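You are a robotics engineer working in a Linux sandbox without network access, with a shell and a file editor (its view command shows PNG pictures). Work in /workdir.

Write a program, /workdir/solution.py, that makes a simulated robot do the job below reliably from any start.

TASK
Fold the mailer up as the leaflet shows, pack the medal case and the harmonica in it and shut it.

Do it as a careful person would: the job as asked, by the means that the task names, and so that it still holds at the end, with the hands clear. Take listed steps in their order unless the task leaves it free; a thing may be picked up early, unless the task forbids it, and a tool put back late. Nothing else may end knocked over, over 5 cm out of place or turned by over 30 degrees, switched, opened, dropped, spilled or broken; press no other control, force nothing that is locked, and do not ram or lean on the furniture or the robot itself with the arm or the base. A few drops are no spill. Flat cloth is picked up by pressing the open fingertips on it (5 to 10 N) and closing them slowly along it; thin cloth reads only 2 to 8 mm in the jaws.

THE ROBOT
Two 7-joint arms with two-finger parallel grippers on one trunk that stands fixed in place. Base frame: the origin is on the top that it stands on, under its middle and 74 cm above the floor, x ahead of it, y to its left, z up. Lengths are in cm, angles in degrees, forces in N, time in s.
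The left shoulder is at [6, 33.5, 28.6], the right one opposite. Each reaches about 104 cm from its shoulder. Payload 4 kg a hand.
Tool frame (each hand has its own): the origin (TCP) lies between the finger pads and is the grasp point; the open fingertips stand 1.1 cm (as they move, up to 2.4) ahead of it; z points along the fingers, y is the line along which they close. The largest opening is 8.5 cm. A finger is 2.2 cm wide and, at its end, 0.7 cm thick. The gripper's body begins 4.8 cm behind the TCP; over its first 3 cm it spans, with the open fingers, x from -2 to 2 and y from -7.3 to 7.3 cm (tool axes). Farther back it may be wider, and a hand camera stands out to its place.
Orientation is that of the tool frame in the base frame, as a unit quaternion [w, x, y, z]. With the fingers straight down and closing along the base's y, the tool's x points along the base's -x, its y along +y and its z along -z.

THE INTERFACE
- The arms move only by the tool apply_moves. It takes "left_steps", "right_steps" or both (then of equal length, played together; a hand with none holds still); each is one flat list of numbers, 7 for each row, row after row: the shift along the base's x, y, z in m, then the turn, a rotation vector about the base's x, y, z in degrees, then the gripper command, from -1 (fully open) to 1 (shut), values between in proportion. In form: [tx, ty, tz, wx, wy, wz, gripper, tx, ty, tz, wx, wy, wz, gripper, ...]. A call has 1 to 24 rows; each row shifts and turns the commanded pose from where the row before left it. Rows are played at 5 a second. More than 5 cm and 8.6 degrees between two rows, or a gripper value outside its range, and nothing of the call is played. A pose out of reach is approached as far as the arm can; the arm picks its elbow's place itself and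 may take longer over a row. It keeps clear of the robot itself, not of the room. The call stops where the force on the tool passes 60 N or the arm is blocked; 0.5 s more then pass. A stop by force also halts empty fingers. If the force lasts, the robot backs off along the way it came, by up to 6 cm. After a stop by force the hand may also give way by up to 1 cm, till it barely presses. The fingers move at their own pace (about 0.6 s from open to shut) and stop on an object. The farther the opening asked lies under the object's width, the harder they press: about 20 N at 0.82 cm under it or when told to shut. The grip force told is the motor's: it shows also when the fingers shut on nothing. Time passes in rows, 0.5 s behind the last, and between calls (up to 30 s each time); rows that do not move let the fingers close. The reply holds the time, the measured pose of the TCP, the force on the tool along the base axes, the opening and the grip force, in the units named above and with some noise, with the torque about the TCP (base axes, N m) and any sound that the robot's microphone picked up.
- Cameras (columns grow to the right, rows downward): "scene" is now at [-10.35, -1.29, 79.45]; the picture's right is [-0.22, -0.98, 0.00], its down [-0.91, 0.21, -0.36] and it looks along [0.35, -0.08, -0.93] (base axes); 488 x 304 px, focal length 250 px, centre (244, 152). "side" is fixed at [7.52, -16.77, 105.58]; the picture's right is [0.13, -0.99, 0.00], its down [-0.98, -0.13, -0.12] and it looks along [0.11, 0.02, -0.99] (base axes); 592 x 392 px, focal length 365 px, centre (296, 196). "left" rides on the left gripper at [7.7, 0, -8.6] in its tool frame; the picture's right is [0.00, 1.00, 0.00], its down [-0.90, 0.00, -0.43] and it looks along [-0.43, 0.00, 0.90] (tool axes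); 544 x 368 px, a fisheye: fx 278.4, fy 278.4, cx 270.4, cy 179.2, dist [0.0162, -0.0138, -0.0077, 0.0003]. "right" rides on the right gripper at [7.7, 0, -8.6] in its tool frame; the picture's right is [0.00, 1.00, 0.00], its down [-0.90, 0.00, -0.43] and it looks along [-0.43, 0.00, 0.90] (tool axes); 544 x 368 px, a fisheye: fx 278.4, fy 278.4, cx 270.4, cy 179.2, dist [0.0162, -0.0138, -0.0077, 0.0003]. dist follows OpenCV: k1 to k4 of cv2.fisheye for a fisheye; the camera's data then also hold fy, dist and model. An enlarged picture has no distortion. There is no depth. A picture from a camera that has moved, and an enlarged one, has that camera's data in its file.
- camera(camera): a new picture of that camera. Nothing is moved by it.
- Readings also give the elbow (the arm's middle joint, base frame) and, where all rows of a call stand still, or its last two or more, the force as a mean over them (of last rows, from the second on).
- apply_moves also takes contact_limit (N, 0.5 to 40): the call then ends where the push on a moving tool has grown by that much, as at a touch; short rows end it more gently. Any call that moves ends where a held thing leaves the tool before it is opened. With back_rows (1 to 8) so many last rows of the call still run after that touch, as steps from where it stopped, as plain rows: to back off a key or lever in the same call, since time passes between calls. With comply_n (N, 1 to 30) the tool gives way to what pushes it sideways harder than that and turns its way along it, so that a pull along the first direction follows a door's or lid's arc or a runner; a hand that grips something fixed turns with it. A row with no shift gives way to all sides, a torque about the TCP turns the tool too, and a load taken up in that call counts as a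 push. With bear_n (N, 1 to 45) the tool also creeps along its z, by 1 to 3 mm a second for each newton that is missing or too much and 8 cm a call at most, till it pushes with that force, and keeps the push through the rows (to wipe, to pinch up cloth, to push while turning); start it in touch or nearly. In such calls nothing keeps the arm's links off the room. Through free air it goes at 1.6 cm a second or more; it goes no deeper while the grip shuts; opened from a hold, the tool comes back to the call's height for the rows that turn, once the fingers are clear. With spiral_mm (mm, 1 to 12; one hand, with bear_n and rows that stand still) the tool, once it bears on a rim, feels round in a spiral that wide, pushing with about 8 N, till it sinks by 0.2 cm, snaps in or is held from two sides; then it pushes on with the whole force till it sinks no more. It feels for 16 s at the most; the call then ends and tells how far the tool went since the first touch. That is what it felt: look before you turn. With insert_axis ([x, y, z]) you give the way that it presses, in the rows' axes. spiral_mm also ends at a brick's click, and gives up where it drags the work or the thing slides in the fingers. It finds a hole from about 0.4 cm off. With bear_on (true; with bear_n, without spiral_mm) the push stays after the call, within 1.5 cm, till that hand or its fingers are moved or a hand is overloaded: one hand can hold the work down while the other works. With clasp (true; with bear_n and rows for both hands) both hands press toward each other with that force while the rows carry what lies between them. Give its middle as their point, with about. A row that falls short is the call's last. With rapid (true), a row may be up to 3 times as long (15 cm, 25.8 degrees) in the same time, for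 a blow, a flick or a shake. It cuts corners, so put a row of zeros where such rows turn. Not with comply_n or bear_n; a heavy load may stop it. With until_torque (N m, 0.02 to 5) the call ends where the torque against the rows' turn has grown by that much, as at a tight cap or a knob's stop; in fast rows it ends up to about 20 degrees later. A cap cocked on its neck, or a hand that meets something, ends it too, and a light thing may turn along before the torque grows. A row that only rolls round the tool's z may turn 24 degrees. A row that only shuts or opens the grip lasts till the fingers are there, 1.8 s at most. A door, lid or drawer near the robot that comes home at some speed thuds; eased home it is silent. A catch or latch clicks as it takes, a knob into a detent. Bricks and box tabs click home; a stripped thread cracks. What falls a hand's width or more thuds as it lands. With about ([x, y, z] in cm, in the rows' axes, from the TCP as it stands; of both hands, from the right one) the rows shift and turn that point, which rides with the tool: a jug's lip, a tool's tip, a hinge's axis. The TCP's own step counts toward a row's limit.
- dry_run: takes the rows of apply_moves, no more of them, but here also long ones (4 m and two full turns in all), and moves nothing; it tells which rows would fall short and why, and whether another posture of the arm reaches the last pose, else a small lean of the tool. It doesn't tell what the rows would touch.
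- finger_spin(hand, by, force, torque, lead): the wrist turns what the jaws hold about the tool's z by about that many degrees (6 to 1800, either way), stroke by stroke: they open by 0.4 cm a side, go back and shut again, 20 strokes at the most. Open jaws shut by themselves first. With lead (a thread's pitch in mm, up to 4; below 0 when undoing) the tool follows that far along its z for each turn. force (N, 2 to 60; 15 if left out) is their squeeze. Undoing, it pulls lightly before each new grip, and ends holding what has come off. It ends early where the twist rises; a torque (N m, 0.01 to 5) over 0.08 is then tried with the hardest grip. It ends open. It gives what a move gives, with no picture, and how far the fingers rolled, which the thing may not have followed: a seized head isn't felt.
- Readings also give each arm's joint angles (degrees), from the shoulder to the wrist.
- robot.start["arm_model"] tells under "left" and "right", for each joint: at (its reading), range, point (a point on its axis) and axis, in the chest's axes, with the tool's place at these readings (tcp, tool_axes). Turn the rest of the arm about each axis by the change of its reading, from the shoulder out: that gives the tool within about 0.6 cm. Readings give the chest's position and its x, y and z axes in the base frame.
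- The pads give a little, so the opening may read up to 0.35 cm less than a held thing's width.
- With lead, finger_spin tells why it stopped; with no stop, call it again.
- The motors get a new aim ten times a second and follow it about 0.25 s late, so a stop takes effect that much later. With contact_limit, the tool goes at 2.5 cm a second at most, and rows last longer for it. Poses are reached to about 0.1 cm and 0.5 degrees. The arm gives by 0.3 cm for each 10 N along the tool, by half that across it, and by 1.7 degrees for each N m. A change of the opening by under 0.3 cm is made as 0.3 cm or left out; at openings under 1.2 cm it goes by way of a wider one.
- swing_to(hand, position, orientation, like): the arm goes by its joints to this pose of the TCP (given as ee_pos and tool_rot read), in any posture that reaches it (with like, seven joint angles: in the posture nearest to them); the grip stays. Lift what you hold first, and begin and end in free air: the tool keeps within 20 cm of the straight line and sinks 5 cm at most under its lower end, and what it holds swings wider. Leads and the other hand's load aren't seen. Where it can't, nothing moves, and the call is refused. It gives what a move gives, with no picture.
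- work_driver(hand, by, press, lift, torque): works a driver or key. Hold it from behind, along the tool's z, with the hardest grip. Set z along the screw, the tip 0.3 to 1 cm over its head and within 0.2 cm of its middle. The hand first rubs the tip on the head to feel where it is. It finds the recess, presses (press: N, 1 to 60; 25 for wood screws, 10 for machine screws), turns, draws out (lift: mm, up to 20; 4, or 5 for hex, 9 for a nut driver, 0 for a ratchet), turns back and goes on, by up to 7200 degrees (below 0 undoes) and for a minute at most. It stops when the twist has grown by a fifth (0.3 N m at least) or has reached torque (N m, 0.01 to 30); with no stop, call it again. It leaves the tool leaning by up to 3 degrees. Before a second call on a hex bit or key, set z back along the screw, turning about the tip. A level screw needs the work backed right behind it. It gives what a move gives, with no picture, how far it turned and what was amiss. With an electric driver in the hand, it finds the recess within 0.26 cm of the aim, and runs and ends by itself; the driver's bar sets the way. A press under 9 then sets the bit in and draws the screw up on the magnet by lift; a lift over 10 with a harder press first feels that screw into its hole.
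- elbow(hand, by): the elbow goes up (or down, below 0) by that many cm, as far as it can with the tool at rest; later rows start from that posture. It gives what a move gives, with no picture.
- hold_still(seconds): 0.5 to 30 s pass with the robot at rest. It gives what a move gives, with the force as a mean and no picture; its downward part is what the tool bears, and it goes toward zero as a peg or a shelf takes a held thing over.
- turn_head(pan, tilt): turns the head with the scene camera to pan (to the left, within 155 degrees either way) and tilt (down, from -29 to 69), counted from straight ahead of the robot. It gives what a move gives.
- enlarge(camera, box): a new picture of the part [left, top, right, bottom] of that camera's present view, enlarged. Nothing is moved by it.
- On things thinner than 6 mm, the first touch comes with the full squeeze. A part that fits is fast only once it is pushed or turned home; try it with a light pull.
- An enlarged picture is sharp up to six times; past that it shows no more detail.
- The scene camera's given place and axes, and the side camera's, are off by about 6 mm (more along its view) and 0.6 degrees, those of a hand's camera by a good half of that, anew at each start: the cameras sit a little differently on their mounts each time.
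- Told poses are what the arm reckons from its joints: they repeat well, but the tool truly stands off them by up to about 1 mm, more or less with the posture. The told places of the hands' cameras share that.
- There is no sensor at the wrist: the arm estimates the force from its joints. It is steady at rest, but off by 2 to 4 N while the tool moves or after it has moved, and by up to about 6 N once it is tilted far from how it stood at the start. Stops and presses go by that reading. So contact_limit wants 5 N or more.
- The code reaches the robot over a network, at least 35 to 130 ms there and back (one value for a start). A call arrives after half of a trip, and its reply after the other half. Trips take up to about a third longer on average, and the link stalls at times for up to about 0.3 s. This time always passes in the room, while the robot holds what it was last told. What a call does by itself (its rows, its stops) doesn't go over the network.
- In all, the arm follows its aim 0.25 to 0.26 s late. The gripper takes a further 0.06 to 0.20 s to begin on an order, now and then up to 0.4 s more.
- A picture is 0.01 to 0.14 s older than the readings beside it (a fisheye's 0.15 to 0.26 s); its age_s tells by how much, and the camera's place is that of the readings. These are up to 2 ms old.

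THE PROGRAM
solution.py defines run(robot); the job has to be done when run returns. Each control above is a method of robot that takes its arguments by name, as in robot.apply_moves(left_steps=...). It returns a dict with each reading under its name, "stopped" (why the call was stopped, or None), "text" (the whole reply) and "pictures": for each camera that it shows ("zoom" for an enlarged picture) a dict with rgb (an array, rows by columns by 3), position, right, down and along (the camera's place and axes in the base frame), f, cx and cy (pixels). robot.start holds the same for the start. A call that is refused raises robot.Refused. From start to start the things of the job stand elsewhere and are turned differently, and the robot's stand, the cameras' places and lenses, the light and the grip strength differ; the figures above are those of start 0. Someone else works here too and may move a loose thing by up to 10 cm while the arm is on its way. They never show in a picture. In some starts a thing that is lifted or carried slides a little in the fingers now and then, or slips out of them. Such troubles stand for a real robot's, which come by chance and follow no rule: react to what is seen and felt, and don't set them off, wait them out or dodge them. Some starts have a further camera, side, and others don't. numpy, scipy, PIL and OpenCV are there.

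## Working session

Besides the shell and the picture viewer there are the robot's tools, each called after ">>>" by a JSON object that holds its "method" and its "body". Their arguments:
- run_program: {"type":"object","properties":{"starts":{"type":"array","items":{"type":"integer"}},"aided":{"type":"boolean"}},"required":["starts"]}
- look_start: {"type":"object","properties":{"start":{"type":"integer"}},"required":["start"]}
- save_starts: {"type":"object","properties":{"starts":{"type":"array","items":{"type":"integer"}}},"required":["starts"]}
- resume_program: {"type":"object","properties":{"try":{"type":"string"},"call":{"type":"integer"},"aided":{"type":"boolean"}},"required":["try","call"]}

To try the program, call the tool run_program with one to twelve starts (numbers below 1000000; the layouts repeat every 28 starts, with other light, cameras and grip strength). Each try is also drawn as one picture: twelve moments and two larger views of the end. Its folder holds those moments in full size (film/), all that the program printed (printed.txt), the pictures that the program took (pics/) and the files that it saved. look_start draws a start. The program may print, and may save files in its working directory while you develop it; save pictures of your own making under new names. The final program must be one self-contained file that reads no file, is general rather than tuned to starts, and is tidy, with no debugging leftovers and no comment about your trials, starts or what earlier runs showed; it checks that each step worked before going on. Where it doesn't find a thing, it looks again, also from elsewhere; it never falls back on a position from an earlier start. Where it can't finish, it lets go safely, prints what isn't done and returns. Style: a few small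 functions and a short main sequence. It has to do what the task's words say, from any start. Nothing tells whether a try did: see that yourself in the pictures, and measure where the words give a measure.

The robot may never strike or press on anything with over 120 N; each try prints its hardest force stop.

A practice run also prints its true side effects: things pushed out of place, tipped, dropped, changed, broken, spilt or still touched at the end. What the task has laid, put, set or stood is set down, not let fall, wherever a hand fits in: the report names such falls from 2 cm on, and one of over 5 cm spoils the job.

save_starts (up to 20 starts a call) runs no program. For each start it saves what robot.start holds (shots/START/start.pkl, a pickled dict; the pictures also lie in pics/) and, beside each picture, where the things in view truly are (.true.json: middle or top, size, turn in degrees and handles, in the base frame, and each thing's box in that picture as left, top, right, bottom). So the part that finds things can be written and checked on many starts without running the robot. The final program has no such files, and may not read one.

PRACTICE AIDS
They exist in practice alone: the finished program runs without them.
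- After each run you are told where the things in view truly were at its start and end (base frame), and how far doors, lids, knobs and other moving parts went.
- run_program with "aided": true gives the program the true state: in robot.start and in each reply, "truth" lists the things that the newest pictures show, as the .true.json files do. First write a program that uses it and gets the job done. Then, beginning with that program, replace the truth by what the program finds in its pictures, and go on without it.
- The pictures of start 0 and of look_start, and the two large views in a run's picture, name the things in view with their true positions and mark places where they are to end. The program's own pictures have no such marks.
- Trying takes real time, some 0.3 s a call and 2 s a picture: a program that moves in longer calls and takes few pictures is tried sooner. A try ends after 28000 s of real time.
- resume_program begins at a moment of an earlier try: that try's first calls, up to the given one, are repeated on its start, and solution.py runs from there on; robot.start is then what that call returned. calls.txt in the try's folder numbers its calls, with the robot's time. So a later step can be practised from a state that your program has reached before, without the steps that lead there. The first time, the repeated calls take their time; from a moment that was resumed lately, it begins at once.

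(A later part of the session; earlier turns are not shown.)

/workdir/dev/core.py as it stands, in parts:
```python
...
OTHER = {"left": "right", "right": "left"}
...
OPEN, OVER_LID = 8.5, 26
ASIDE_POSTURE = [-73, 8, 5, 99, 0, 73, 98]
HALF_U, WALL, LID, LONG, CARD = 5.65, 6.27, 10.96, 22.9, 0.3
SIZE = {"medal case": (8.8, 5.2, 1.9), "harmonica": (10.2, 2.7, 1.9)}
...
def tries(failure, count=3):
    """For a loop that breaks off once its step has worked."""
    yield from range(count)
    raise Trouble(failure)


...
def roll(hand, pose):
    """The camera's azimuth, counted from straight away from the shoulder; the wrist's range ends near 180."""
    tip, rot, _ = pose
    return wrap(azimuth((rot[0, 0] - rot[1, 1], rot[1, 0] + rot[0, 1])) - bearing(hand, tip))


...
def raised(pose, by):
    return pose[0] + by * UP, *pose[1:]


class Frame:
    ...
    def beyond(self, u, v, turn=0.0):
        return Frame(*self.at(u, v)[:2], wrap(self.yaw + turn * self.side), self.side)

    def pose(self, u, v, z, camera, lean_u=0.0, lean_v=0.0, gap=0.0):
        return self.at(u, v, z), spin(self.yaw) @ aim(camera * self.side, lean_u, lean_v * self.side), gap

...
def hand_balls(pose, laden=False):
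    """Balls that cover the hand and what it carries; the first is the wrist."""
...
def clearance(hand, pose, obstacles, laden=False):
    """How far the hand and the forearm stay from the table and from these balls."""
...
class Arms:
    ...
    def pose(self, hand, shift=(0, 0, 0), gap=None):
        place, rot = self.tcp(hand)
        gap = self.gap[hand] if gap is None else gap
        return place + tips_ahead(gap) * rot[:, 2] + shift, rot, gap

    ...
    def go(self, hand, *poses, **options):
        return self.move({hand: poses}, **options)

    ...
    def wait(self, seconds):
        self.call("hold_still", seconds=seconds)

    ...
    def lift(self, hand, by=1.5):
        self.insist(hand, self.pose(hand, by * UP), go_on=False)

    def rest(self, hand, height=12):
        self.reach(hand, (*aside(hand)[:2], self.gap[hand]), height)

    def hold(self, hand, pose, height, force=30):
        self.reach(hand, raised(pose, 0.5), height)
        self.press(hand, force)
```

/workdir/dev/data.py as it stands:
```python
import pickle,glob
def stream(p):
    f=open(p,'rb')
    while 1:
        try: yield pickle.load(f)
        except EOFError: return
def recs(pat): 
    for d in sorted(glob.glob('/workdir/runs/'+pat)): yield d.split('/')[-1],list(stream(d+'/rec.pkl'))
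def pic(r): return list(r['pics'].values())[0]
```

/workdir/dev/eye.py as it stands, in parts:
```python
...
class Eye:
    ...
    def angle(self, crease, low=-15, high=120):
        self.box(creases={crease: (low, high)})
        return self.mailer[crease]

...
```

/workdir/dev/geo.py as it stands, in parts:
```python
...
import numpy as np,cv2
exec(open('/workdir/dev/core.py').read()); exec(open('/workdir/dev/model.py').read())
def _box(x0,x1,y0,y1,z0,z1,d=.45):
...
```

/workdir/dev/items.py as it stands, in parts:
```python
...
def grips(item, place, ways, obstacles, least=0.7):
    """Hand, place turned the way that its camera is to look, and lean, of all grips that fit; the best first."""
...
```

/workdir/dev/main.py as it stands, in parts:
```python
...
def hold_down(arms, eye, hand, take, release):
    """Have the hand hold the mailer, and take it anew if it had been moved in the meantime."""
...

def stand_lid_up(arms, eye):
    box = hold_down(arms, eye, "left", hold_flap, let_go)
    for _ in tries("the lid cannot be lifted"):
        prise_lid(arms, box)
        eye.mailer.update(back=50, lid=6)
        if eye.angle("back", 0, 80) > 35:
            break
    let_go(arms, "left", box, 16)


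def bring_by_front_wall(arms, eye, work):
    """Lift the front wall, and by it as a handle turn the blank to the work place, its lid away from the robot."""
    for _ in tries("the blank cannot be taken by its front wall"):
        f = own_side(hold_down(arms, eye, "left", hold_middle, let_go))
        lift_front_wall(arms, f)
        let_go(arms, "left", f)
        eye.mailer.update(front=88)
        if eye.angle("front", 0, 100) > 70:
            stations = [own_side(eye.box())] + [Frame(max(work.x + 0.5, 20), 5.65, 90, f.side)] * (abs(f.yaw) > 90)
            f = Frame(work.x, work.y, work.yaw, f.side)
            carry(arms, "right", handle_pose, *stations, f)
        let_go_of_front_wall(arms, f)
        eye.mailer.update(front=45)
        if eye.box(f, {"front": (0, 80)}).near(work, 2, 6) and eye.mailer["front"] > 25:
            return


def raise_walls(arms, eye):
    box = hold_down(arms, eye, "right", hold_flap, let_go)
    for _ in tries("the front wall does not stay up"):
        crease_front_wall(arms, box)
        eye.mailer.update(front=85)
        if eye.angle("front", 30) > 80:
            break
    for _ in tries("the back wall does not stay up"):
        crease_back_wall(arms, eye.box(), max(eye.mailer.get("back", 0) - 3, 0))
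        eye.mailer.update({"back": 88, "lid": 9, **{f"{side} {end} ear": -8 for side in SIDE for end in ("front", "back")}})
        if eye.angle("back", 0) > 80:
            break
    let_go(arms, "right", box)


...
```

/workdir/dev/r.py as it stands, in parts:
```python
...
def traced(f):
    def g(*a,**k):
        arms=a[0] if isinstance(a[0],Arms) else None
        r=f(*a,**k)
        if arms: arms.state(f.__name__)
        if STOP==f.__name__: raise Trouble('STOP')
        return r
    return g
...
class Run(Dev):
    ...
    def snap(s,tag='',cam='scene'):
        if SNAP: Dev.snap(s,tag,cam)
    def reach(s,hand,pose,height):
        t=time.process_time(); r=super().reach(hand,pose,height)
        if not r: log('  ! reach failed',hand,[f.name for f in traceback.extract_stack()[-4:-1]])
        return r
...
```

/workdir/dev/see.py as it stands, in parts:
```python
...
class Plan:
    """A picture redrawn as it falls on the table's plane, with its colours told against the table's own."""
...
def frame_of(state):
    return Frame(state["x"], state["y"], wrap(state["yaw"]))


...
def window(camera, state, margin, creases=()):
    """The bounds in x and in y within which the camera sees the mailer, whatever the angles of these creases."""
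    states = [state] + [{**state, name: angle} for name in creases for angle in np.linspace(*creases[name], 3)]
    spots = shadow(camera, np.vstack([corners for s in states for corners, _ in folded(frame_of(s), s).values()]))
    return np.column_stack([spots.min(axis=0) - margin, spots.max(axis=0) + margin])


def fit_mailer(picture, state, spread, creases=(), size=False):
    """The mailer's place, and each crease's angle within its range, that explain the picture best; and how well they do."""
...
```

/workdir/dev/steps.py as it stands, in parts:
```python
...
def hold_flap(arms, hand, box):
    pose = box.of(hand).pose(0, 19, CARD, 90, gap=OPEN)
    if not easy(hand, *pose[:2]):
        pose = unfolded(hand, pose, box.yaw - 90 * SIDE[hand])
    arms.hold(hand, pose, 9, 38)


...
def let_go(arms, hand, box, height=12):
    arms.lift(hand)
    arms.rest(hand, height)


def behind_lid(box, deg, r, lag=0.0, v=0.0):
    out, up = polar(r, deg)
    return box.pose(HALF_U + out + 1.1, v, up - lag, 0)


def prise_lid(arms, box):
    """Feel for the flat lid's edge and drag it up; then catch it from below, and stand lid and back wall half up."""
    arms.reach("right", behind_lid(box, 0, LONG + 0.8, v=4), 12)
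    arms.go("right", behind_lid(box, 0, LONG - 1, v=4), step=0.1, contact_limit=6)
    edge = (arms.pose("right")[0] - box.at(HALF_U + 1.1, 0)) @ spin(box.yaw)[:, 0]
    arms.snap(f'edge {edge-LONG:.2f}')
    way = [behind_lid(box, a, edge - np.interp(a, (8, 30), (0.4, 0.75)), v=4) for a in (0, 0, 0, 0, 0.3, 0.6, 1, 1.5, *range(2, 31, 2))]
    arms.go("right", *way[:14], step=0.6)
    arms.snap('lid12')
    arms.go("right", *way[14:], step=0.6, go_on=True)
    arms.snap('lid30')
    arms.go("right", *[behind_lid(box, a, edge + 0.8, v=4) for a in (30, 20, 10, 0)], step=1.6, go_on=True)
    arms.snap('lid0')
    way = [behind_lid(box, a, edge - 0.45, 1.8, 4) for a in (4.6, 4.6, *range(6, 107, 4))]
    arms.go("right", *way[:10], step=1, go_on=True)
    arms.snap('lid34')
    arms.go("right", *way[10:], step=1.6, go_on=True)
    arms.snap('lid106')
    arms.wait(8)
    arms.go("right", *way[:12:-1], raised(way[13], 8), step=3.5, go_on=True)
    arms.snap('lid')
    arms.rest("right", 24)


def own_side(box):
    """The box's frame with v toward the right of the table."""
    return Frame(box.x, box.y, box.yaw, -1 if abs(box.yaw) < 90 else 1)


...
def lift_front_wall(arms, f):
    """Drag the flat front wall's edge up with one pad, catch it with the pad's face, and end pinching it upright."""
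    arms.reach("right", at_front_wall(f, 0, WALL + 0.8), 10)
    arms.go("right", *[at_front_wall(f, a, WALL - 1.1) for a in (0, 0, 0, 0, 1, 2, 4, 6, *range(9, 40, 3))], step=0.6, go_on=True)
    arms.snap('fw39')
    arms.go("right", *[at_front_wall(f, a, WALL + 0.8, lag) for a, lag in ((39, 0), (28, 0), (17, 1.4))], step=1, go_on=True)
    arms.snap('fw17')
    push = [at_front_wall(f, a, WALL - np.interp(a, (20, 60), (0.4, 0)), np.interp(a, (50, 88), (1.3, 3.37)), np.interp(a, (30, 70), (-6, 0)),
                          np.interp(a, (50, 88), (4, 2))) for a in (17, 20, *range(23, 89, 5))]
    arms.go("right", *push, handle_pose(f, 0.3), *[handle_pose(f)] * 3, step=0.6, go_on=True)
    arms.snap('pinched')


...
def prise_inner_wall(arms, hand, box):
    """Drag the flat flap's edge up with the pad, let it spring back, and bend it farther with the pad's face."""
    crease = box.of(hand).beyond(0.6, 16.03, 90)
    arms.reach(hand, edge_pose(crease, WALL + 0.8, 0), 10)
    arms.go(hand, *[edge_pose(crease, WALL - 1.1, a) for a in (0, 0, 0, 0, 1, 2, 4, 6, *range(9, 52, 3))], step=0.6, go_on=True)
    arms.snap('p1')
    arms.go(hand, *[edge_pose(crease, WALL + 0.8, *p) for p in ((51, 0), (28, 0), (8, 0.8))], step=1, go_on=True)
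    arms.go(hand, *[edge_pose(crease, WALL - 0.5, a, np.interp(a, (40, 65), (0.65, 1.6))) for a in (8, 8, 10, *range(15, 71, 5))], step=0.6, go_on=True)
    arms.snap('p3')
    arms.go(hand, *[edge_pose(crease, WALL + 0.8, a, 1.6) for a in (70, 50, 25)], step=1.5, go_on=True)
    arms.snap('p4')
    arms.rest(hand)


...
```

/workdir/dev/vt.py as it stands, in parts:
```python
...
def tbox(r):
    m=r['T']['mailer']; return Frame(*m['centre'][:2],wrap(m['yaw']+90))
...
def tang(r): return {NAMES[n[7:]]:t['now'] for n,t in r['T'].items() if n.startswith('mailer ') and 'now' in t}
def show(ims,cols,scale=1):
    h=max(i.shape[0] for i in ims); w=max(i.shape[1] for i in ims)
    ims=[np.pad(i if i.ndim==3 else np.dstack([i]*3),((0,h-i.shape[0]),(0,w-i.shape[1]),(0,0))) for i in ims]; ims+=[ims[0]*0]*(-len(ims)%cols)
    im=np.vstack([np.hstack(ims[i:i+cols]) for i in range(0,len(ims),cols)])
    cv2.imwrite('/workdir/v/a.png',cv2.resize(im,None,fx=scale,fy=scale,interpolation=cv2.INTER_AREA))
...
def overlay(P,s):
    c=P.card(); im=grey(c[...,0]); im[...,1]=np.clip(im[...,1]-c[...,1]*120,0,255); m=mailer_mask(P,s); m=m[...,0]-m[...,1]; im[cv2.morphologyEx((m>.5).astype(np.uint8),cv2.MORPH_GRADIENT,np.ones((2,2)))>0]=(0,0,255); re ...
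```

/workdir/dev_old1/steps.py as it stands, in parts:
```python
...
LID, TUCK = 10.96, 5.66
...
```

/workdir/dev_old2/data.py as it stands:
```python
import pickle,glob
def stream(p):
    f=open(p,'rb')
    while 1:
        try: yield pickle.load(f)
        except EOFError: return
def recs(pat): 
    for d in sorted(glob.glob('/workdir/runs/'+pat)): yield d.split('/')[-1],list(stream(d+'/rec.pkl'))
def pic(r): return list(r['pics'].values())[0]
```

>>> {"method": "resume_program", "body": {"try": "099_start2", "call": 97, "aided": true}}

```text
start 2: the program ran to its end; ended at 250 s after 31 calls; force stops 0; side effects: kb box left inner is still touched; picture: runs/103_start2/film.png
truly, at the start (base frame, cm): mailer middle [10.0, -15.2, 0.2], turned -81.0 degrees; medal case middle [23.0, 13.0, 1.0], turned 61.0 degrees; mailer inside top [10.4, -15.1, 0.3], turned -81.0 degrees; harmonica middle [20.6, -46.7, 1.0], turned -51.0 degrees; dock leaflet middle [51.9, -35.0, 13.3], turned 90.0 degrees; mailer tuck flap middle [35.4, -11.2, 0.2], turned to -0.0 degrees (shut 90.0, open 0.0); mailer leaflet middle [47.4, 19.2, 13.3], turned -94.0 degrees; mailer lid middle [27.2, -12.5, 0.2], turned to -0.0 degrees (shut 90.0, open 0.0); desktop drive middle [74.0, -46.0, 8.4], turned 180.0 degrees; mailer left lid wing middle [25.6, -2.1, 0.2], turned to 0.0 degrees (shut 90.0, open 0.0); desktop drive middle [74.0, -39.0, 8.4], turned 0.0 degrees; mailer right lid wing middle [28.9, -22.9, 0.2], turned to 0.0 degrees (shut 90.0, open 0.0); wiping dock middle [71.0, -13.0, 3.1], turned 90.0 degrees; laptop drive middle [71.0, 11.0, 6.0], turned 0.0 degrees; mailer right back ear middle [20.3, -25.2, 0.2], turned to 0.0 degrees (shut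 90.0, open 0.0); mailer back wall middle [18.7, -13.8, 0.2], turned to -0.0 degrees (shut 90.0, open 0.0)
truly, at the end (base frame, cm): mailer middle [5.5, -8.9, 0.2], turned -81.0 degrees; medal case middle [18.4, 58.0, 1.0], turned 0.0 degrees; mailer inside top [5.9, -8.8, 0.3], turned -81.0 degrees; harmonica middle [20.6, -46.7, 1.0], turned -51.0 degrees; mailer left inner wall middle [2.5, 10.3, 0.1], turned to 1.3 degrees (shut 90.0, open 0.0); mailer left wall top middle [3.1, 6.9, 0.1], turned to -1.0 degrees (shut 90.0, open 0.0); mailer left outer wall middle [3.6, 3.5, 0.2], turned to -0.3 degrees (shut 90.0, open 0.0); mailer left back ear middle [12.3, 3.8, 0.5], turned to 0.5 degrees (shut 90.0, open 0.0); mailer left front ear middle [-4.8, 1.2, 0.2], turned to 0.5 degrees (shut 90.0, open 0.0); mailer left lid wing middle [20.8, 4.2, 2.7], turned to 0.4 degrees (shut 90.0, open 0.0); mailer back wall middle [14.2, -7.5, 0.5], turned to 5.5 degrees (shut 90.0, open 0.0); mailer front wall middle [-3.1, -10.2, 0.2], turned to 0.2 degrees (shut 90.0, open 0.0); mailer lid middle [22.4, -6.2, 2.6], turned to 14.2 degrees (shut 90.0, open 0.0); mailer right outer wall middle [7.5, -21.2, 0.2], turned to 0.3 degrees (shut 90.0, open 0.0); mailer right back ear middle [15.8, -18.9, 0.5], turned to 0.5 degrees (shut 90.0, open 0.0); mailer right front ear middle [-1.3, -21.6, 0.2], turned to 0.3 degrees (shut 90.0, open 0.0)
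truly, parts that move: mailer tuck flap turns from 90 (shut) to 0 (open) degrees: -0 at the start, -0 to 6 on the way, 0.7 at the end; mailer lid turns from 90 (shut) to 0 (open) degrees: -0 at the start, -0 to 47.2 on the way, 14.2 at the end; mailer left lid wing turns from 90 (shut) to 0 (open) degrees: 0 at the start, 0 to 0.4 on the way, 0.4 at the end; mailer right lid wing turns from 90 (shut) to 0 (open) degrees: 0 at the start, 0 to 0.3 on the way, 0.3 at the end; mailer right back ear turns from 90 (shut) to 0 (open) degrees: 0 at the start, 0 to 0.5 on the way, 0.5 at the end; mailer back wall turns from 90 (shut) to 0 (open) degrees: -0 at the start, -0 to 27.2 on the way, 5.5 at the end; mailer left inner wall turns from 90 (shut) to 0 (open) degrees: 1 at the start, 1 to 1.4 on the way, 1.3 at the end; mailer left wall top turns from 90 (shut) to 0 (open) degrees: -0.8 at the start, -1.2 to -0.5 on the way, -1 at the end
```

```bash
cd /workdir && dev/lg
```

```text
#102 t226 t21 BW=2 LIW=1 LWT=-1 D=4 TF=1 box=(5.7,-8.8,9.0,0) meda=(18.4,58.0,1.0,0.0,0) harm=(20.6,-46.7,1.0,-51.0,0) rF[14,-3,-1]g0.0
#104 t227 t33 D=6 TF=3 box=(5.5,-8.9,9.0,0) rF[18,-5,1]g0.0
#106 t230 t0 BW=0 D=0 TF=1
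#108 t232 a6 BW=2 D=2 rF[5,0,-1]g0.0
#110 t234 a16 [5.4, 0.0, 0.2] BW=7 D=8 TF=2 rF[5,0,0]g0.0
#112 t236 a26 [6.2, 0.8, 1.0] BW=11 D=14 TF=6 rF[6,1,1]g0.0
#114 t238 a36 [3.8, 0.6, 1.0] BW=13 D=26 rF[4,1,1]g0.0
#116 t239 a46 [2.4, -0.4, -1.0] BW=16 LOW=-1 D=35
#118 t241 a56 [2.5, -1.0, -1.2] BW=22 D=40
#120 t243 a66 [2.6, -0.7, -1.1] BW=27 LWT=0 D=47
#122 t244 a76 [1.1, -1.3, -1.1] BW=6 LOW=0 LWT=-1 D=14 TF=1
#124 t246 a86 [1.5, -0.5, -0.3] 
#126 t248 a96 [1.2, -0.6, -0.7] 
#128 t250 a106 [1.1, -1.4, -0.1] 
DONE 249.7 cpu 1.8
```

```bash
cd /workdir
cat > dev/x.py <<'EOF'

SNAP=True; RESUME=('099_start2',97)
def do_job(arms,eye):
    box=frame_of(eye.mailer)
    tuck=box.beyond(LONG-5.66,0)
    arms.lift('left')
    arms.hold('left',box.pose(15.5,1,CARD,180,gap=OPEN),9,38); arms.snap('held')
    box=eye.box(); tuck=box.beyond(LONG-5.66,0)
    arms.reach("right", behind_lid(box, 0, LONG + 0.8, v=0), 12)
    T=lambda a,b: behind_lid(tuck, a, 5.66 - b, v=0)
    arms.go("right", *[T(a,0.9) for a in (0,0,0,0,1,2,4,6,*range(9,22,3))], step=0.6, go_on=True); arms.snap('t21')
    arms.go("right", *[T(a,0.9) for a in range(24,49,3)], step=0.6, go_on=True); arms.snap('t48')
    arms.go("right", *[T(a,-0.8) for a in (48,25,0)], step=1, go_on=True); arms.snap('t0')
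    arms.lift('left'); hold_flap(arms,'left',box); box=eye.box(creases={'tuck':(0,60)}); arms.snap('flap')
    r0=22.68
    P=lambda a: behind_lid(box, a, r0 + np.interp(a,(8,25,45,70),(-.35,.2,.3,-.4)), 1.8, v=4)
    arms.go("right", behind_lid(box,4.6,LONG+.8,1.8,v=4),*map(P,(4.6,4.6,4.6,5,6)), step=0.6, go_on=True); arms.snap('a6')
    for a0 in range(6,100,10):
        arms.go("right",*map(P,range(a0+2,a0+11,2)),step=.8,go_on=True); arms.snap(f'a{a0+10} {arms.now["right_wrist_force"]}')
EOF
dev/mk model see eye items steps lid main r x
```

```text
(no output)
```

>>> {"method": "resume_program", "body": {"try": "099_start2", "call": 97, "aided": true}}

```text
start 2: the program ran to its end; ended at 282 s after 45 calls; force stops 0; side effects: kb box flap is still touched; kb box left inner is still touched; picture: runs/104_start2/film.png
truly, at the start (base frame, cm): mailer middle [10.0, -15.2, 0.2], turned -81.0 degrees; medal case middle [23.0, 13.0, 1.0], turned 61.0 degrees; mailer inside top [10.4, -15.1, 0.3], turned -81.0 degrees; harmonica middle [20.6, -46.7, 1.0], turned -51.0 degrees; dock leaflet middle [51.9, -35.0, 13.3], turned 90.0 degrees; mailer tuck flap middle [35.4, -11.2, 0.2], turned to -0.0 degrees (shut 90.0, open 0.0); mailer leaflet middle [47.4, 19.2, 13.3], turned -94.0 degrees; mailer lid middle [27.2, -12.5, 0.2], turned to -0.0 degrees (shut 90.0, open 0.0); desktop drive middle [74.0, -46.0, 8.4], turned 180.0 degrees; mailer left lid wing middle [25.6, -2.1, 0.2], turned to 0.0 degrees (shut 90.0, open 0.0); desktop drive middle [74.0, -39.0, 8.4], turned 0.0 degrees; mailer right lid wing middle [28.9, -22.9, 0.2], turned to 0.0 degrees (shut 90.0, open 0.0); wiping dock middle [71.0, -13.0, 3.1], turned 90.0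 degrees; laptop drive middle [71.0, 11.0, 6.0], turned 0.0 degrees; mailer right back ear middle [20.3, -25.2, 0.2], turned to 0.0 degrees (shut 90.0, open 0.0); mailer back wall middle [18.7, -13.8, 0.2], turned to -0.0 degrees (shut 90.0, open 0.0)
truly, at the end (base frame, cm): mailer middle [5.9, -8.8, 0.2], turned -80.0 degrees; medal case middle [18.4, 58.0, 1.0], turned 0.0 degrees; mailer inside top [6.3, -8.8, 0.3], turned -80.0 degrees; harmonica middle [20.6, -46.7, 1.0], turned -51.0 degrees; mailer left inner wall middle [2.6, 10.3, 0.1], turned to 1.4 degrees (shut 90.0, open 0.0); mailer left wall top middle [3.2, 6.9, 0.1], turned to -1.2 degrees (shut 90.0, open 0.0); mailer tuck flap middle [7.1, -8.6, 18.0], turned to 26.8 degrees (shut 90.0, open 0.0); mailer left outer wall middle [3.8, 3.5, 0.2], turned to 0.0 degrees (shut 90.0, open 0.0); mailer left back ear middle [10.5, 3.6, 3.0], turned to 0.5 degrees (shut 90.0, open 0.0); mailer left front ear middle [-4.6, 1.1, 0.2], turned to 0.1 degrees (shut 90.0, open 0.0); mailer lid middle [11.4, -7.9, 11.2], turned to 42.4 degrees (shut 90.0, open 0.0); mailer left lid wing middle [9.6, 2.5, 11.2], turned to 0.5 degrees (shut 90.0, open 0.0); mailer right lid wing middle [13.1, -18.3, 11.2], turned to 0.3 degrees (shut 90.0, open 0.0); mailer back wall middle [12.5, -7.7, 3.2], turned to 70.7 degrees (shut 90.0, open 0.0); mailer front wall middle [-2.8, -10.3, 0.2], turned to 0.1 degrees (shut 90.0, open 0.0); mailer right back ear middle [14.3, -19.1, 3.0], turned to 0.5 degrees (shut 90.0, open 0.0)
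truly, parts that move: mailer tuck flap turns from 90 (shut) to 0 (open) degrees: -0 at the start, -0 to 42.9 on the way, 26.8 at the end; mailer lid turns from 90 (shut) to 0 (open) degrees: -0 at the start, -0 to 42.4 on the way, 42.4 at the end; mailer left lid wing turns from 90 (shut) to 0 (open) degrees: 0 at the start, 0 to 0.5 on the way, 0.5 at the end; mailer right lid wing turns from 90 (shut) to 0 (open) degrees: 0 at the start, 0 to 0.4 on the way, 0.3 at the end; mailer right back ear turns from 90 (shut) to 0 (open) degrees: 0 at the start, 0 to 0.5 on the way, 0.5 at the end; mailer back wall turns from 90 (shut) to 0 (open) degrees: -0 at the start, -0.1 to 70.7 on the way, 70.7 at the end; mailer left inner wall turns from 90 (shut) to 0 (open) degrees: 1 at the start, 0.9 to 1.4 on the way, 1.4 at the end; mailer left wall top turns from 90 (shut) to 0 (open) degrees: -0.8 at the start, -1.2 to -0.8 on the way, -1.2 at the end
```

```bash
cd /workdir && dev/lg
```

```text
#103 t224 held LIW=1 LWT=-1 box=(5.9,-8.8,10.0,0) meda=(18.4,58.0,1.0,0.0,0) harm=(20.6,-46.7,1.0,-51.0,0) lF[-4,7,38]g8.6
#109 t240 t21 TF=18 rF[14,0,0]g0.0
#111 t243 t48 TF=43 rF[15,0,6]g0.0
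#113 t245 t0 TF=17
#119 t255 EYE do_job x1 (6.1,-9.0,9.9) err(0.15,-0.19,-0.1) tuck=14/17
#120 t255 flap  lF[-1,4,40]g8.6
#122 t262 a6 TF=22 rF[5,-1,0]g0.0
#124 t265 a16 [3.1, -1.5, -0.7] BW=5 D=5 TF=24 rF[3,-2,-1]g0.0
#126 t266 a26 [2.1, -1.6, -1.4] BW=10 D=9 TF=25
#128 t268 a36 [1.5, -1.8, -0.4] BW=16 D=14 TF=29
#130 t271 a46 [1.9, -1.0, -0.8] BW=25 D=15 TF=32
#132 t273 a56 [2.3, -1.8, -1.4] BW=30 D=22 TF=35
#134 t275 a66 [3.1, -0.8, 0.4] BW=34 D=31 TF=34 rF[3,-1,0]g0.0
#136 t277 a76 [2.2, -1.0, -0.2] BW=41 D=37 TF=31
#138 t278 a86 [2.0, 0.3, -0.4] BW=50 D=40 TF=29
#140 t280 a96 [1.0, -1.2, 0.8] BW=60 D=42 TF=28
#142 t282 a106 [2.1, -1.8, -0.8] BW=71 TF=27
DONE 281.9 cpu 9.8
```

```bash
cd /workdir && python - <<'EOF'
import re
s=open('dev/steps.py').read()
a=s.index('def prise_lid'); b=s.index('def own_side')
s=s[:a]+'''def rising(top):
    """The angles through which a pad drags a flat flap's edge up: slowly at first, so that it grips."""
    return 0, 0, 0, 0, 1, 2, 4, 6, *range(9, top + 1, 3)


def hold_lid(arms, hand, box):
    arms.hold(hand, box.pose(15.5, 1, CARD, 180, gap=OPEN), 9, 38)


def prise_tuck(arms, box):
    """Drag the flat tuck's edge up; it then stays far enough off the table for a finger to catch it from below."""
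    crease = box.beyond(LONG - TUCK, 0)
    arms.reach("right", behind_lid(crease, 0, TUCK + 0.8), 12)
    arms.go("right", *[behind_lid(crease, a, TUCK - 0.9) for a in rising(48)], step=0.6, go_on=True)
    arms.snap('t48')
    arms.go("right", *[behind_lid(crease, a, TUCK + 0.8) for a in (48, 25, 0)], step=1, go_on=True)


def lift_lid(arms, box):
    """Take the lid over by the tuck's edge, so that it stays half up with the back wall."""
    way = [behind_lid(box, a, LONG - 0.75, 1.3, 4) for a in (3.4, 3.4, *range(5, 114, 4))]
    arms.reach("right", behind_lid(box, 3.4, LONG + 0.8, 1.3, 4), 12)
    arms.go("right", *way[:12], step=0.8, go_on=True)
    arms.snap('lid41')
    arms.go("right", *way[12:], step=1.6, go_on=True)
    arms.snap('lid113')
    arms.wait(8)
    arms.go("right", *way[:15:-1], raised(way[16], 8), step=3.5, go_on=True)
    arms.snap('lid')
    arms.rest("right", 24)


'''+s[b:]
s=s.replace('for a in (0, 0, 0, 0, 1, 2, 4, 6, *range(9, 40, 3))]','for a in rising(39)]').replace('for a in (0, 0, 0, 0, 1, 2, 4, 6, *range(9, 52, 3))]','for a in rising(51)]')
open('dev/steps.py','w').write(s)
s=open('dev/core.py').read()
s=s.replace('HALF_U, WALL, LID, LONG, CARD = 5.65, 6.27, 10.96, 22.9, 0.3','HALF_U, WALL, LID, TUCK, LONG, CARD = 5.65, 6.27, 10.96, 5.66, 22.9, 0.3')
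open('dev/core.py','w').write(s)
s=open('dev/main.py').read()
a=s.index('def stand_lid_up'); b=s.index('def bring_by_front_wall')
s=s[:a]+'''def stand_lid_up(arms, eye):
    """Where the lid lies on the table, it has to stand before there is room to work."""
    box = hold_down(arms, eye, "left", hold_lid, let_go)
    for _ in tries("the tuck cannot be lifted"):
        prise_tuck(arms, box)
        if eye.angle("tuck", 0, 50) > 9:
            break
    let_go(arms, "left", box)
    box = hold_down(arms, eye, "left", hold_flap, let_go)
    for _ in tries("the lid cannot be lifted"):
        lift_lid(arms, box)
        eye.mailer.update(back=50, lid=6, tuck=19)
        if eye.angle("back", 0, 80) > 35:
            break
    let_go(arms, "left", box, 16)


'''+s[b:]
s=s.replace('max(eye.mailer.get("back", 0) - 3, 0))','eye.mailer.get("back", 0))')
open('dev/main.py','w').write(s)
EOF
cat > dev/x.py <<'EOF'

SNAP=True; STOP='raise_walls'
for _n in 'drag let_go lift_front_wall carry let_go_of_front_wall'.split(): globals()[_n]=traced(globals()[_n])
EOF
dev/mk model see eye items steps lid main r x
```

```text
(no output)
```

>>> {"method": "run_program", "body": {"starts": [2], "aided": true}}

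```text
start 2: the program ran to its end; ended at 638 s after 269 calls; force stops 5, the hardest at 76 N; side effects: kb box front is still touched; kb box right inner is still touched; picture: runs/105_start2/film.png
truly, at the start (base frame, cm): mailer middle [10.0, -15.2, 0.2], turned -81.0 degrees; medal case middle [23.0, 13.0, 1.0], turned 61.0 degrees; mailer inside top [10.4, -15.1, 0.3], turned -81.0 degrees; harmonica middle [20.6, -46.7, 1.0], turned -51.0 degrees; dock leaflet middle [51.9, -35.0, 13.3], turned 90.0 degrees; mailer tuck flap middle [35.4, -11.2, 0.2], turned to -0.0 degrees (shut 90.0, open 0.0); mailer leaflet middle [47.4, 19.2, 13.3], turned -94.0 degrees; mailer lid middle [27.2, -12.5, 0.2], turned to -0.0 degrees (shut 90.0, open 0.0); desktop drive middle [74.0, -46.0, 8.4], turned 180.0 degrees; mailer left lid wing middle [25.6, -2.1, 0.2], turned to 0.0 degrees (shut 90.0, open 0.0); desktop drive middle [74.0, -39.0, 8.4], turned 0.0 degrees; mailer right lid wing middle [28.9, -22.9, 0.2], turned to 0.0 degrees (shut 90.0, open 0.0); wiping dock middle [71.0, -13.0, 3.1], turned 90.0 degrees; laptop drive middle [71.0, 11.0, 6.0], turned 0.0 degrees; mailer right back ear middle [20.3, -25.2, 0.2], turned to 0.0 degrees (shut 90.0, open 0.0); mailer back wall middle [18.7, -13.8, 0.2], turned to -0.0 degrees (shut 90.0, open 0.0)
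truly, at the end (base frame, cm): mailer middle [14.1, -0.6, 0.2], turned -54.0 degrees; medal case middle [18.4, 57.9, 1.0], turned 0.0 degrees; mailer inside top [14.4, -0.4, 0.3], turned -54.0 degrees; harmonica middle [20.6, -46.7, 1.0], turned -51.0 degrees; mailer right inner wall middle [25.4, -16.4, 0.2], turned to 0.0 degrees (shut 90.0, open 0.0); mailer right wall top middle [23.4, -13.6, 0.2], turned to -0.0 degrees (shut 90.0, open 0.0); mailer right outer wall middle [21.3, -10.8, 0.2], turned to 0.0 degrees (shut 90.0, open 0.0); mailer right back ear middle [27.3, -5.3, 2.0], turned to 0.5 degrees (shut 90.0, open 0.0); mailer right front ear middle [15.8, -13.5, 3.1], turned to -6.2 degrees (shut 90.0, open 0.0); mailer right lid wing middle [30.8, -1.5, 8.9], turned to 0.4 degrees (shut 90.0, open 0.0); mailer back wall middle [20.7, 4.2, 2.0], turned to 36.7 degrees (shut 90.0, open 0.0); mailer front wall middle [9.3, -4.0, 3.3], turned to 86.2 degrees (shut 90.0, open 0.0); mailer lid middle [24.7, 7.0, 8.9], turned to 27.6 degrees (shut 90.0, open 0.0); fan vane middle [31.5, 68.7, 3.0], turned 90.0 degrees; mailer tuck flap middle [26.9, 8.6, 16.6], turned to 19.1 degrees (shut 90.0, open 0.0); fan vane middle [31.5, 56.3, 3.0], turned -90.0 degrees
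truly, parts that move: mailer tuck flap turns from 90 (shut) to 0 (open) degrees: -0 at the start, -0 to 43.8 on the way, 19.1 at the end; mailer lid turns from 90 (shut) to 0 (open) degrees: -0 at the start, -0.3 to 45.5 on the way, 27.6 at the end; mailer left lid wing turns from 90 (shut) to 0 (open) degrees: 0 at the start, -5 to 0.5 on the way, -0.9 at the end; mailer right lid wing turns from 90 (shut) to 0 (open) degrees: 0 at the start, 0 to 0.5 on the way, 0.4 at the end; mailer right back ear turns from 90 (shut) to 0 (open) degrees: 0 at the start, 0 to 0.6 on the way, 0.5 at the end; mailer back wall turns from 90 (shut) to 0 (open) degrees: -0 at the start, -0.1 to 103.3 on the way, 36.7 at the end; mailer right inner wall turns from 90 (shut) to 0 (open) degrees: 0 at the start, 0 to 0.9 on the way, 0 at the end; mailer right wall top turns from 90 (shut) to 0 (open) degrees: 0 at the start, -0.8 to 0 on the way, -0 at the end
```

```bash
cd /workdir && dev/lg
```

```text
#3 t19 clear_arms box=(10.0,-15.2,9.0,0) meda=(23.0,13.0,1.0,61.0,0) harm=(20.6,-46.7,1.0,-51.0,0)
#18 t48 FIND meda (22.9,12.7,61) err(-0.05,-0.33,-0.0) z1.0 tilt0
#18 t48 FIND harm (20.7,-47.1,129) err(0.14,-0.43,-0.0) z1.0 tilt0
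room 39.0 stands 369
#24 t68 SEES left True meda (22.7,12.6,62) err(-0.26,-0.39,0.5) z1.0 tilt0
#38 t90 SEES left True meda (18.0,58.1,1) err(-0.40,0.22,1.0) z1.0 tilt0
#42 t95 packing_grip meda=(18.4,57.9,1.0,0.0,0)
#42 t95 packing_grip 
#50 t=113 l[8.2, -7.5, -0.0] F[2, -7, 17] g8.8 j77,42,-14,115,23,25,-18 sw10 e13,6,60 left hand OOR: row 9 (row 9: the arm would meet the robot's body; short by 0.7 cm and 0.0 degrees)
#55 t123 drag RBE=1 box=(5.8,-8.7,8.0,0)
#58 t123 drag_to 
CAL err(0.09,-0.14,0.2) {'scene': [0.16, -0.1, 0.77, 0.45], 'left': [-0.02, -0.52, -0.04, -0.05], 'right': [-0.15, -0.11, 0.16, -0.17]}
#102 t223 t48 TF=44 rF[14,-3,6]g0.0
#104 t226 EYE stand_lid_up x1 (5.9,-8.8,8.2) err(0.09,-0.14,0.2) tuck=11/18
#109 t237 let_go TF=18
#121 t264 lid41 BW=24 LIW=1 LOW=-1 LWT=-1 D=14 TF=29
#123 t268 lid113 BW=103 LDW=-5 LOW=0 D=10 TF=25
#126 t281 lid BW=55 LDW=-1 D=1 RBE=0 TF=19
#130 t288 EYE stand_lid_up x1 (5.9,-8.9,8.0) err(0.05,-0.19,-0.0) back=52/55
#136 t304 let_go 
#136 t304 stand_lid_up 
#150 t336 drag BW=12 LIW=0 LWT=0 D=0 RBE=1 box=(17.3,-2.5,11.0,0)
#162 t362 drag BW=21 D=2 box=(22.8,0.3,13.0,0)
#175 t386 drag BW=25 D=1 box=(24.0,1.0,14.0,0)
#178 t386 drag_to 
#184 t401 EYE! hold_down x1 (23.9,0.6,13.5) err(-0.07,-0.37,-0.5)
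#189 t415 fw39 BW=26 FW=31 box=(24.3,1.0,15.0,0) rF[-10,-6,2]g4.2
#191 t418 fw17 FW=9
#193 t429 pinched FW=86 box=(24.2,0.9,14.0,0) rF[3,1,1]g0.5
#193 t429 lift_front_wall  rF[3,1,1]g0.5
#195 t=432 l[23.4, 7.3, 9.3] F[0, -1, -2] g8.5 j43,21,-16,128,11,32,-52 sw7 e17,23,68 stopped in row 4 (right hand): the force on the tool passed its limit at 60 N (the readings are from after the stop) (ha
  ! reach failed left ['g', 'let_go', 'rest']
#196 t432 let_go FW=88 ROW=1 box=(24.0,1.0,14.0,1)
#197 t432 EYE bring_by_front_wall x1 (24.0,0.6,14.0) err(0.01,-0.27,-0.0) front=88/88
#200 t439 carry BW=22 FW=89 D=0 ROW=0 box=(21.6,2.9,14.0,0) rF[0,-2,2]g0.3
#205 t448 let_go_of_front_wall BW=24 FW=45 box=(22.6,3.2,15.0,0)
#206 t448 EYE! bring_by_front_wall x1 (22.6,2.9,14.7) err(-0.02,-0.33,-0.3) front=45/45
#207 t448 bring_by_front_wall 
#208 t448 EYE! hold_down x1 (22.6,2.9,14.7) err(0.01,-0.33,-0.3) front=44/45
#213 t463 EYE! hold_down x1 (22.6,2.8,14.6) err(0.01,-0.36,-0.4) front=45/45
#219 t487 fw over BW=23 FW=144 LFE=-18 RBE=0 RFE=-18 RIW=1 RWT=-1 box=(23.0,3.3,14.0,0) lF[-4,0,11]g4.1
#221 t491 fw FW=86 LFE=-6 RFE=-6
#225 t498 EYE! raise_walls x1 (23.0,3.0,14.0) err(0.09,-0.26,0.0) front=84/86
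#226 t498 EYE! raise_walls x1 (23.0,3.0,14.0) err(0.09,-0.26,0.0) front=84/86
#229 t=511 l[52.5, 10.4, 15.5] F[-1, 2, 8] g0.0 j14,36,-20,83,13,63,-50 sw13 e30,28,63 stopped in row 17 (left hand): the force on the tool passed its limit at 68 N (the readings are from after the stop); th
  ! reach failed left ['g', 'raise_walls', 'crease_back_wall']
#230 t=512 l[52.4, 10.2, 15.5] F[-2, 1, 10] g0.0 j15,36,-19,83,13,62,-50 sw13 e30,27,63 stopped in row 4 (left hand): the force on the tool passed its limit at 76 N (the readings are from after the stop); the
#232 t524 bw over box=(22.9,3.3,14.0,0) lF[-1,1,10]g0.0
#235 t534 bw BW=28
#239 t542 EYE! raise_walls x1 (22.8,3.0,14.1) err(-0.06,-0.26,0.1) front=86/86 back=25/28
#243 t=556 l[51.2, 9.6, 15.3] F[-1, 1, 4] g0.0 j22,33,-9,87,6,59,-46 sw6 e27,25,64 stopped in row 16 (left hand): the force on the tool passed its limit at 69 N (the readings are from after the stop); th
  ! reach failed left ['g', 'raise_walls', 'crease_back_wall']
#244 t=558 l[51.2, 9.2, 15.5] F[0, 0, 4] g0.0 j22,32,-9,88,6,57,-46 sw6 e27,25,64 stopped in row 5 (left hand): the force on the tool passed its limit at 74 N (the readings are from after the stop); the
#246 t569 bw over BW=24 RIW=0 RWT=0
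#249 t580 bw 
#253 t587 EYE! raise_walls x1 (22.8,3.0,14.1) err(-0.06,-0.27,0.1) front=86/86 back=20/24
#254 t587 EYE! raise_walls x1 (22.8,3.0,14.1) err(-0.06,-0.27,0.1) front=86/86
#261 t620 bw over BW=65 FW=87 D=45 box=(14.0,-0.6,36.0,0)
#264 t627 bw BW=37 D=28 box=(14.1,-0.6,36.0,0)
#269 t634 EYE! raise_walls x2 (14.4,-0.4,36.7) err(0.34,0.16,0.7) front=80/86 back=56/37
Trouble: the back wall does not stay up ['run', 'do_job', 'g', 'raise_walls', 'tries']
```

```bash
cd /workdir && cat > /tmp/a.py <<'EOF'
exec(open('/workdir/dev/vt.py').read())
def stream(p):
    f=open(p,'rb')
    while 1:
        try: yield pickle.load(f)
        except EOFError: return
for n,paths,now,stt,k,stack in stream('/workdir/runs/105_start2/paths.pkl'):
    if 178<=n<=196 or 137<=n<=150:
        for h,ps in paths.items():
            ob=hand_balls(now[OTHER[h]])
            print(n+1,h,stack[-3:],'other',np.round(now[OTHER[h]][0],1),[(np.round(p[0]).tolist(),round(roll(h,p)),round(clearance(h,p,ob),1)) for p in ps[::max(1,len(ps)//6)]])
EOF
python /tmp/a.py | sed 's/np.float64//g; s/\.0,/,/g; s/\.0\]/]/g' | cut -c1-330; grep -n "#195" -A0 runs/105_start2/log.txt | cut -c1-400; sed -n 193,197p runs/105_start2/calls.txt | cut -c1-300
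```

```text
138 left ['reach', 'reach', 'go'] other [ 14. -68.  22.] [([14, 68, 25], -97, (31.2)), ([15, 64, 25], -93, (31.1)), ([17, 61, 25], -89, (30.5)), ([18, 57, 25], -85, (30.0)), ([19, 53, 25], -81, (29.5)), ([20, 49, 25], -77, (29.0)), ([22, 46, 25], -73, (28.8)), ([23, 42, 25], -69, (28.6)), ([24, 38, 25], -65, (28.7))]
140 left ['reach', 'reach', 'go'] other [ 14. -68.  22.] [([24, 34, 25], -62, (28.7)), ([24, 30, 25], -58, (28.8)), ([24, 27, 25], -55, (29.1)), ([24, 23, 25], -52, (29.5)), ([24, 19, 25], -49, (30.0)), ([23, 15, 25], -46, (30.5)), ([23, 11, 25], -42, (30.8)), ([23, 8, 25], -39, (31.2)), ([23, 4, 25], -36, (31.2)), ([23, 0, 25],
142 left ['reach', 'reach', 'go'] other [ 14. -68.  22.] [([20, -2, 25], -27, (31.2)), ([15, -6, 25], -17, (31.2)), ([9, -10, 25], -6, (31.2)), ([7, -12, 22], -1, (27.7)), ([7, -12, 15], -1, (20.8)), ([7, -12, 8], -1, (13.9)), ([7, -12, 1], -1, (7.0))]
143 left ['hold', 'press', 'go'] other [ 14. -68.  22.] [([7, -12, 1], -1, (7.0)), ([7, -12, 1], -1, (7.0)), ([7, -12, 1], -1, (7.0)), ([7, -12, 1], -1, (7.0)), ([7, -12, 1], -1, (7.0)), ([7, -12, 1], -1, (7.0))]
144 left ['g', 'drag', 'go'] other [ 14. -68.  22.] [([23, -4, 0], -24, (6.5))]
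145 left ['lift', 'insist', 'go'] other [ 14. -68.  22.] [([22, -4, 2], -23, (7.9))]
146 left ['lift', 'insist', 'go'] other [ 14. -68.  22.] [([22, -4, 2], -23, (7.9))]
147 left ['reach', 'reach', 'go'] other [ 14. -68.  22.] [([22, -4, 5], -23, (11.7)), ([22, -4, 13], -23, (19.5)), ([22, -4, 21], -23, (27.3)), ([22, -0, 25], -27, (31.2)), ([23, 7, 25], -33, (31.2)), ([23, 15, 25], -40, (30.5)), ([23, 23, 25], -47, (29.6)), ([24, 30, 25], -54, (28.9)), ([24, 38, 25], -60, (28.8))]
149 left ['reach', 'reach', 'go'] other [ 14. -68.  22.] [([23, 42, 25], -65, (28.7)), ([22, 46, 25], -69, (28.9)), ([20, 49, 25], -74, (29.1)), ([19, 53, 25], -79, (29.5)), ([18, 57, 25], -83, (30.0)), ([16, 60, 25], -88, (30.6)), ([15, 64, 25], -92, (31.1)), ([14, 68, 25], -97, (31.2)), ([14, 68, 22], -97, (28.2))]
180 left ['reach', 'reach', 'go'] other [ 13.9 -68.   22. ] [([14, 68, 22], -97, (28.1)), ([15, 65, 21], -90, (27.1)), ([16, 62, 20], -83, (26.1)), ([17, 59, 19], -76, (24.9)), ([18, 56, 18], -69, (23.6)), ([19, 53, 17], -63, (22.5)), ([20, 50, 16], -56, (21.4)), ([21, 47, 15], -49, (20.5)), ([22, 44, 14], -42, (19.6)), ([23, 41
182 left ['reach', 'reach', 'go'] other [ 14.  -67.9  22. ] [([24, 35, 12], -22, (18.1)), ([24, 29, 12], -8, (18.2)), ([24, 23, 12], 6, (18.2)), ([24, 17, 12], 19, (18.2)), ([23, 10, 12], 33, (18.2)), ([23, 7, 8], 40, (14.5)), ([23, 7, 1], 40, (7.0))]
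183 left ['hold', 'press', 'go'] other [ 14.  -67.9  22. ] [([23, 7, 1], 40, (7.0)), ([23, 7, 1], 40, (7.0)), ([23, 7, 1], 40, (7.0)), ([23, 7, 1], 40, (7.0)), ([23, 7, 1], 40, (7.0)), ([23, 7, 1], 40, (7.0))]
185 right ['reach', 'reach', 'go'] other [23.5  7.3  0.2] [([14, -68, 22], 97, (28.2)), ([15, -65, 21], 94, (26.9)), ([16, -61, 19], 90, (25.5)), ([17, -58, 18], 86, (23.8)), ([18, -55, 17], 83, (22.3)), ([20, -51, 15], 79, (20.7)), ([21, -48, 14], 75, (19.3)), ([22, -45, 13], 72, (18.0)), ([23, -41, 11], 68, (16.8)), ([24, -38,
187 right ['reach', 'reach', 'go'] other [23.5  7.3  0.2] [([23, -35, 10], 61, (15.5)), ([21, -28, 10], 54, (15.5)), ([19, -21, 10], 46, (12.0)), ([17, -14, 10], 39, (8.5)), ([15, -7, 10], 32, (7.0)), ([15, -7, 3], 32, (5.7))]
188 right ['g', 'lift_front_wall', 'go'] other [23.5  7.3  0.2] [([17, -7, 0], 35, (4.0)), ([17, -7, 0], 35, (4.0)), ([17, -7, 1], 35, (4.1)), ([17, -7, 1], 35, (4.1)), ([17, -7, 2], 36, (4.2)), ([17, -7, 3], 36, (4.4)), ([18, -7, 3], 37, (4.2))]
190 right ['g', 'lift_front_wall', 'go'] other [23.7  7.3  0.2] [([16, -7, 5], 35, (5.2)), ([16, -7, 4], 33, (5.3)), ([15, -7, 1], 32, (4.9))]
192 right ['g', 'lift_front_wall', 'go'] other [23.7  7.3  0.2] [([16, -7, 1], 34, (4.3)), ([17, -7, 2], 35, (4.3)), ([17, -7, 3], 36, (4.2)), ([18, -6, 4], 38, (2.9)), ([19, -6, 3], 39, (1.8)), ([20, -6, 3], 41, (0.9)), ([20, -6, 3], 40, (1.5))]
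194 left ['lift', 'insist', 'go'] other [19.8 -5.9  3. ] [([24, 7, 2], 40, (1.8))]
195 left ['reach', 'reach', 'go'] other [19.7 -5.9  2.9] [([23, 7, 4], 40, (0.2)), ([23, 7, 12], 40, (-1.3)), ([24, 13, 12], 26, (3.4)), ([24, 20, 12], 13, (8.9)), ([24, 26, 12], -1, (14.9)), ([24, 32, 12], -15, (18.2)), ([24, 38, 12], -28, (18.0))]
31:#195 t=432 l[23.4, 7.3, 9.3] F[0, -1, -2] g8.5 j43,21,-16,128,11,32,-52 sw7 e17,23,68 stopped in row 4 (right hand): the force on the tool passed its limit at 60 N (the readings are from after the stop) (ha
193 428.7 s camera
194 430.2 s apply_moves
195 432.2 s apply_moves
196 432.3 s camera
197 432.4 s enlarge
```

```bash
cd /workdir && cat > /tmp/a.py <<'EOF'
exec(open('/workdir/dev/vt.py').read())
R=list(stream('/workdir/runs/099_start19/rec.pkl'))
print([(r['n'],r['tag'][-2:],list(r['pics'])) for r in R[-12:]])
rs=[r for r in R if 'left' in r['pics']][-1:]
ims=[]
for r in rs:
    p=r['pics']['left']; s=r['mailer']; print(s, tang(r), tbox(r).__dict__)
    s2,m=fit_mailer(p,s,30,{'lid':(0,96)}); print(s2,m)
    P=Plan(p,*window(p['position'],s,8,{'lid':(0,96)}),0.1)
    ims+=[p['rgb'][...,::-1],overlay(P,s),overlay(P,s2)]
r=R[-1]; ims.append(list(r['pics'].values())[0]['rgb'][...,::-1])
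show(ims,2)
EOF
python /tmp/a.py
```

```text
[(382, ['box', 'box'], ['scene']), (385, ['box', 'box'], ['scene']), (386, 'll', ['scene']), (387, ['box', 'box'], ['scene']), (396, 'ng', ['scene']), (411, 'ng', ['scene']), (427, 'id', ['scene']), (437, ['box', 'box'], ['left']), (439, ['box', 'box'], ['left']), (441, ['box', 'box'], ['left']), (443, ['box', 'box'], ['left']), (445, ['box', 'box'], ['left'])]
{'x': 21.68, 'y': 0.15, 'yaw': np.float64(-0.040000000000000036), 'size': 1.0, 'front': np.float64(89.33999999999999), 'back': np.float64(90.0), 'lid': 90, 'left front ear': np.float64(97.11), 'left back ear': np.float64(94.86000000000001), 'right front ear': np.float64(95.82000000000001), 'right back ear': np.float64(96.89999999999999), 'right inner': 90, 'right outer': 90, 'right top': 90, 'left inner': 90, 'left outer': 90, 'left top': 90, 'left wing': 92, 'right wing': 92, 'tuck': 90} {'right front ear': 89.5, 'right inner': 89.1, 'right top': 90.2, 'right outer': 89.6, 'front': 89.4, 'right back ear': 89.5, 'back': 91.0, 'right wing': 102.4, 'left inner': 96.8, 'left top': 82.5, 'left front ear': 89.5, 'left outer': 89.6, 'left back ear': 89.5, 'lid': 91.5, 'tuck': 88.1, 'left wing': 103.3} {'x': 21.7, 'y': -0.2, 'yaw': -1.0, 'side': 1}
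{'x': 21.866, 'y': 0.836, 'yaw': np.float64(-0.78), 'size': 1.0, 'front': np.float64(89.33999999999999), 'back': np.float64(90.0), 'lid': np.float64(109.89), 'left front ear': np.float64(97.11), 'left back ear': np.float64(94.86000000000001), 'right front ear': np.float64(95.82000000000001), 'right back ear': np.float64(96.89999999999999), 'right inner': 90, 'right outer': 90, 'right top': 90, 'left inner': 90, 'left outer': 90, 'left top': 90, 'left wing': 92, 'right wing': 92, 'tuck': 90} 0.16463946
```

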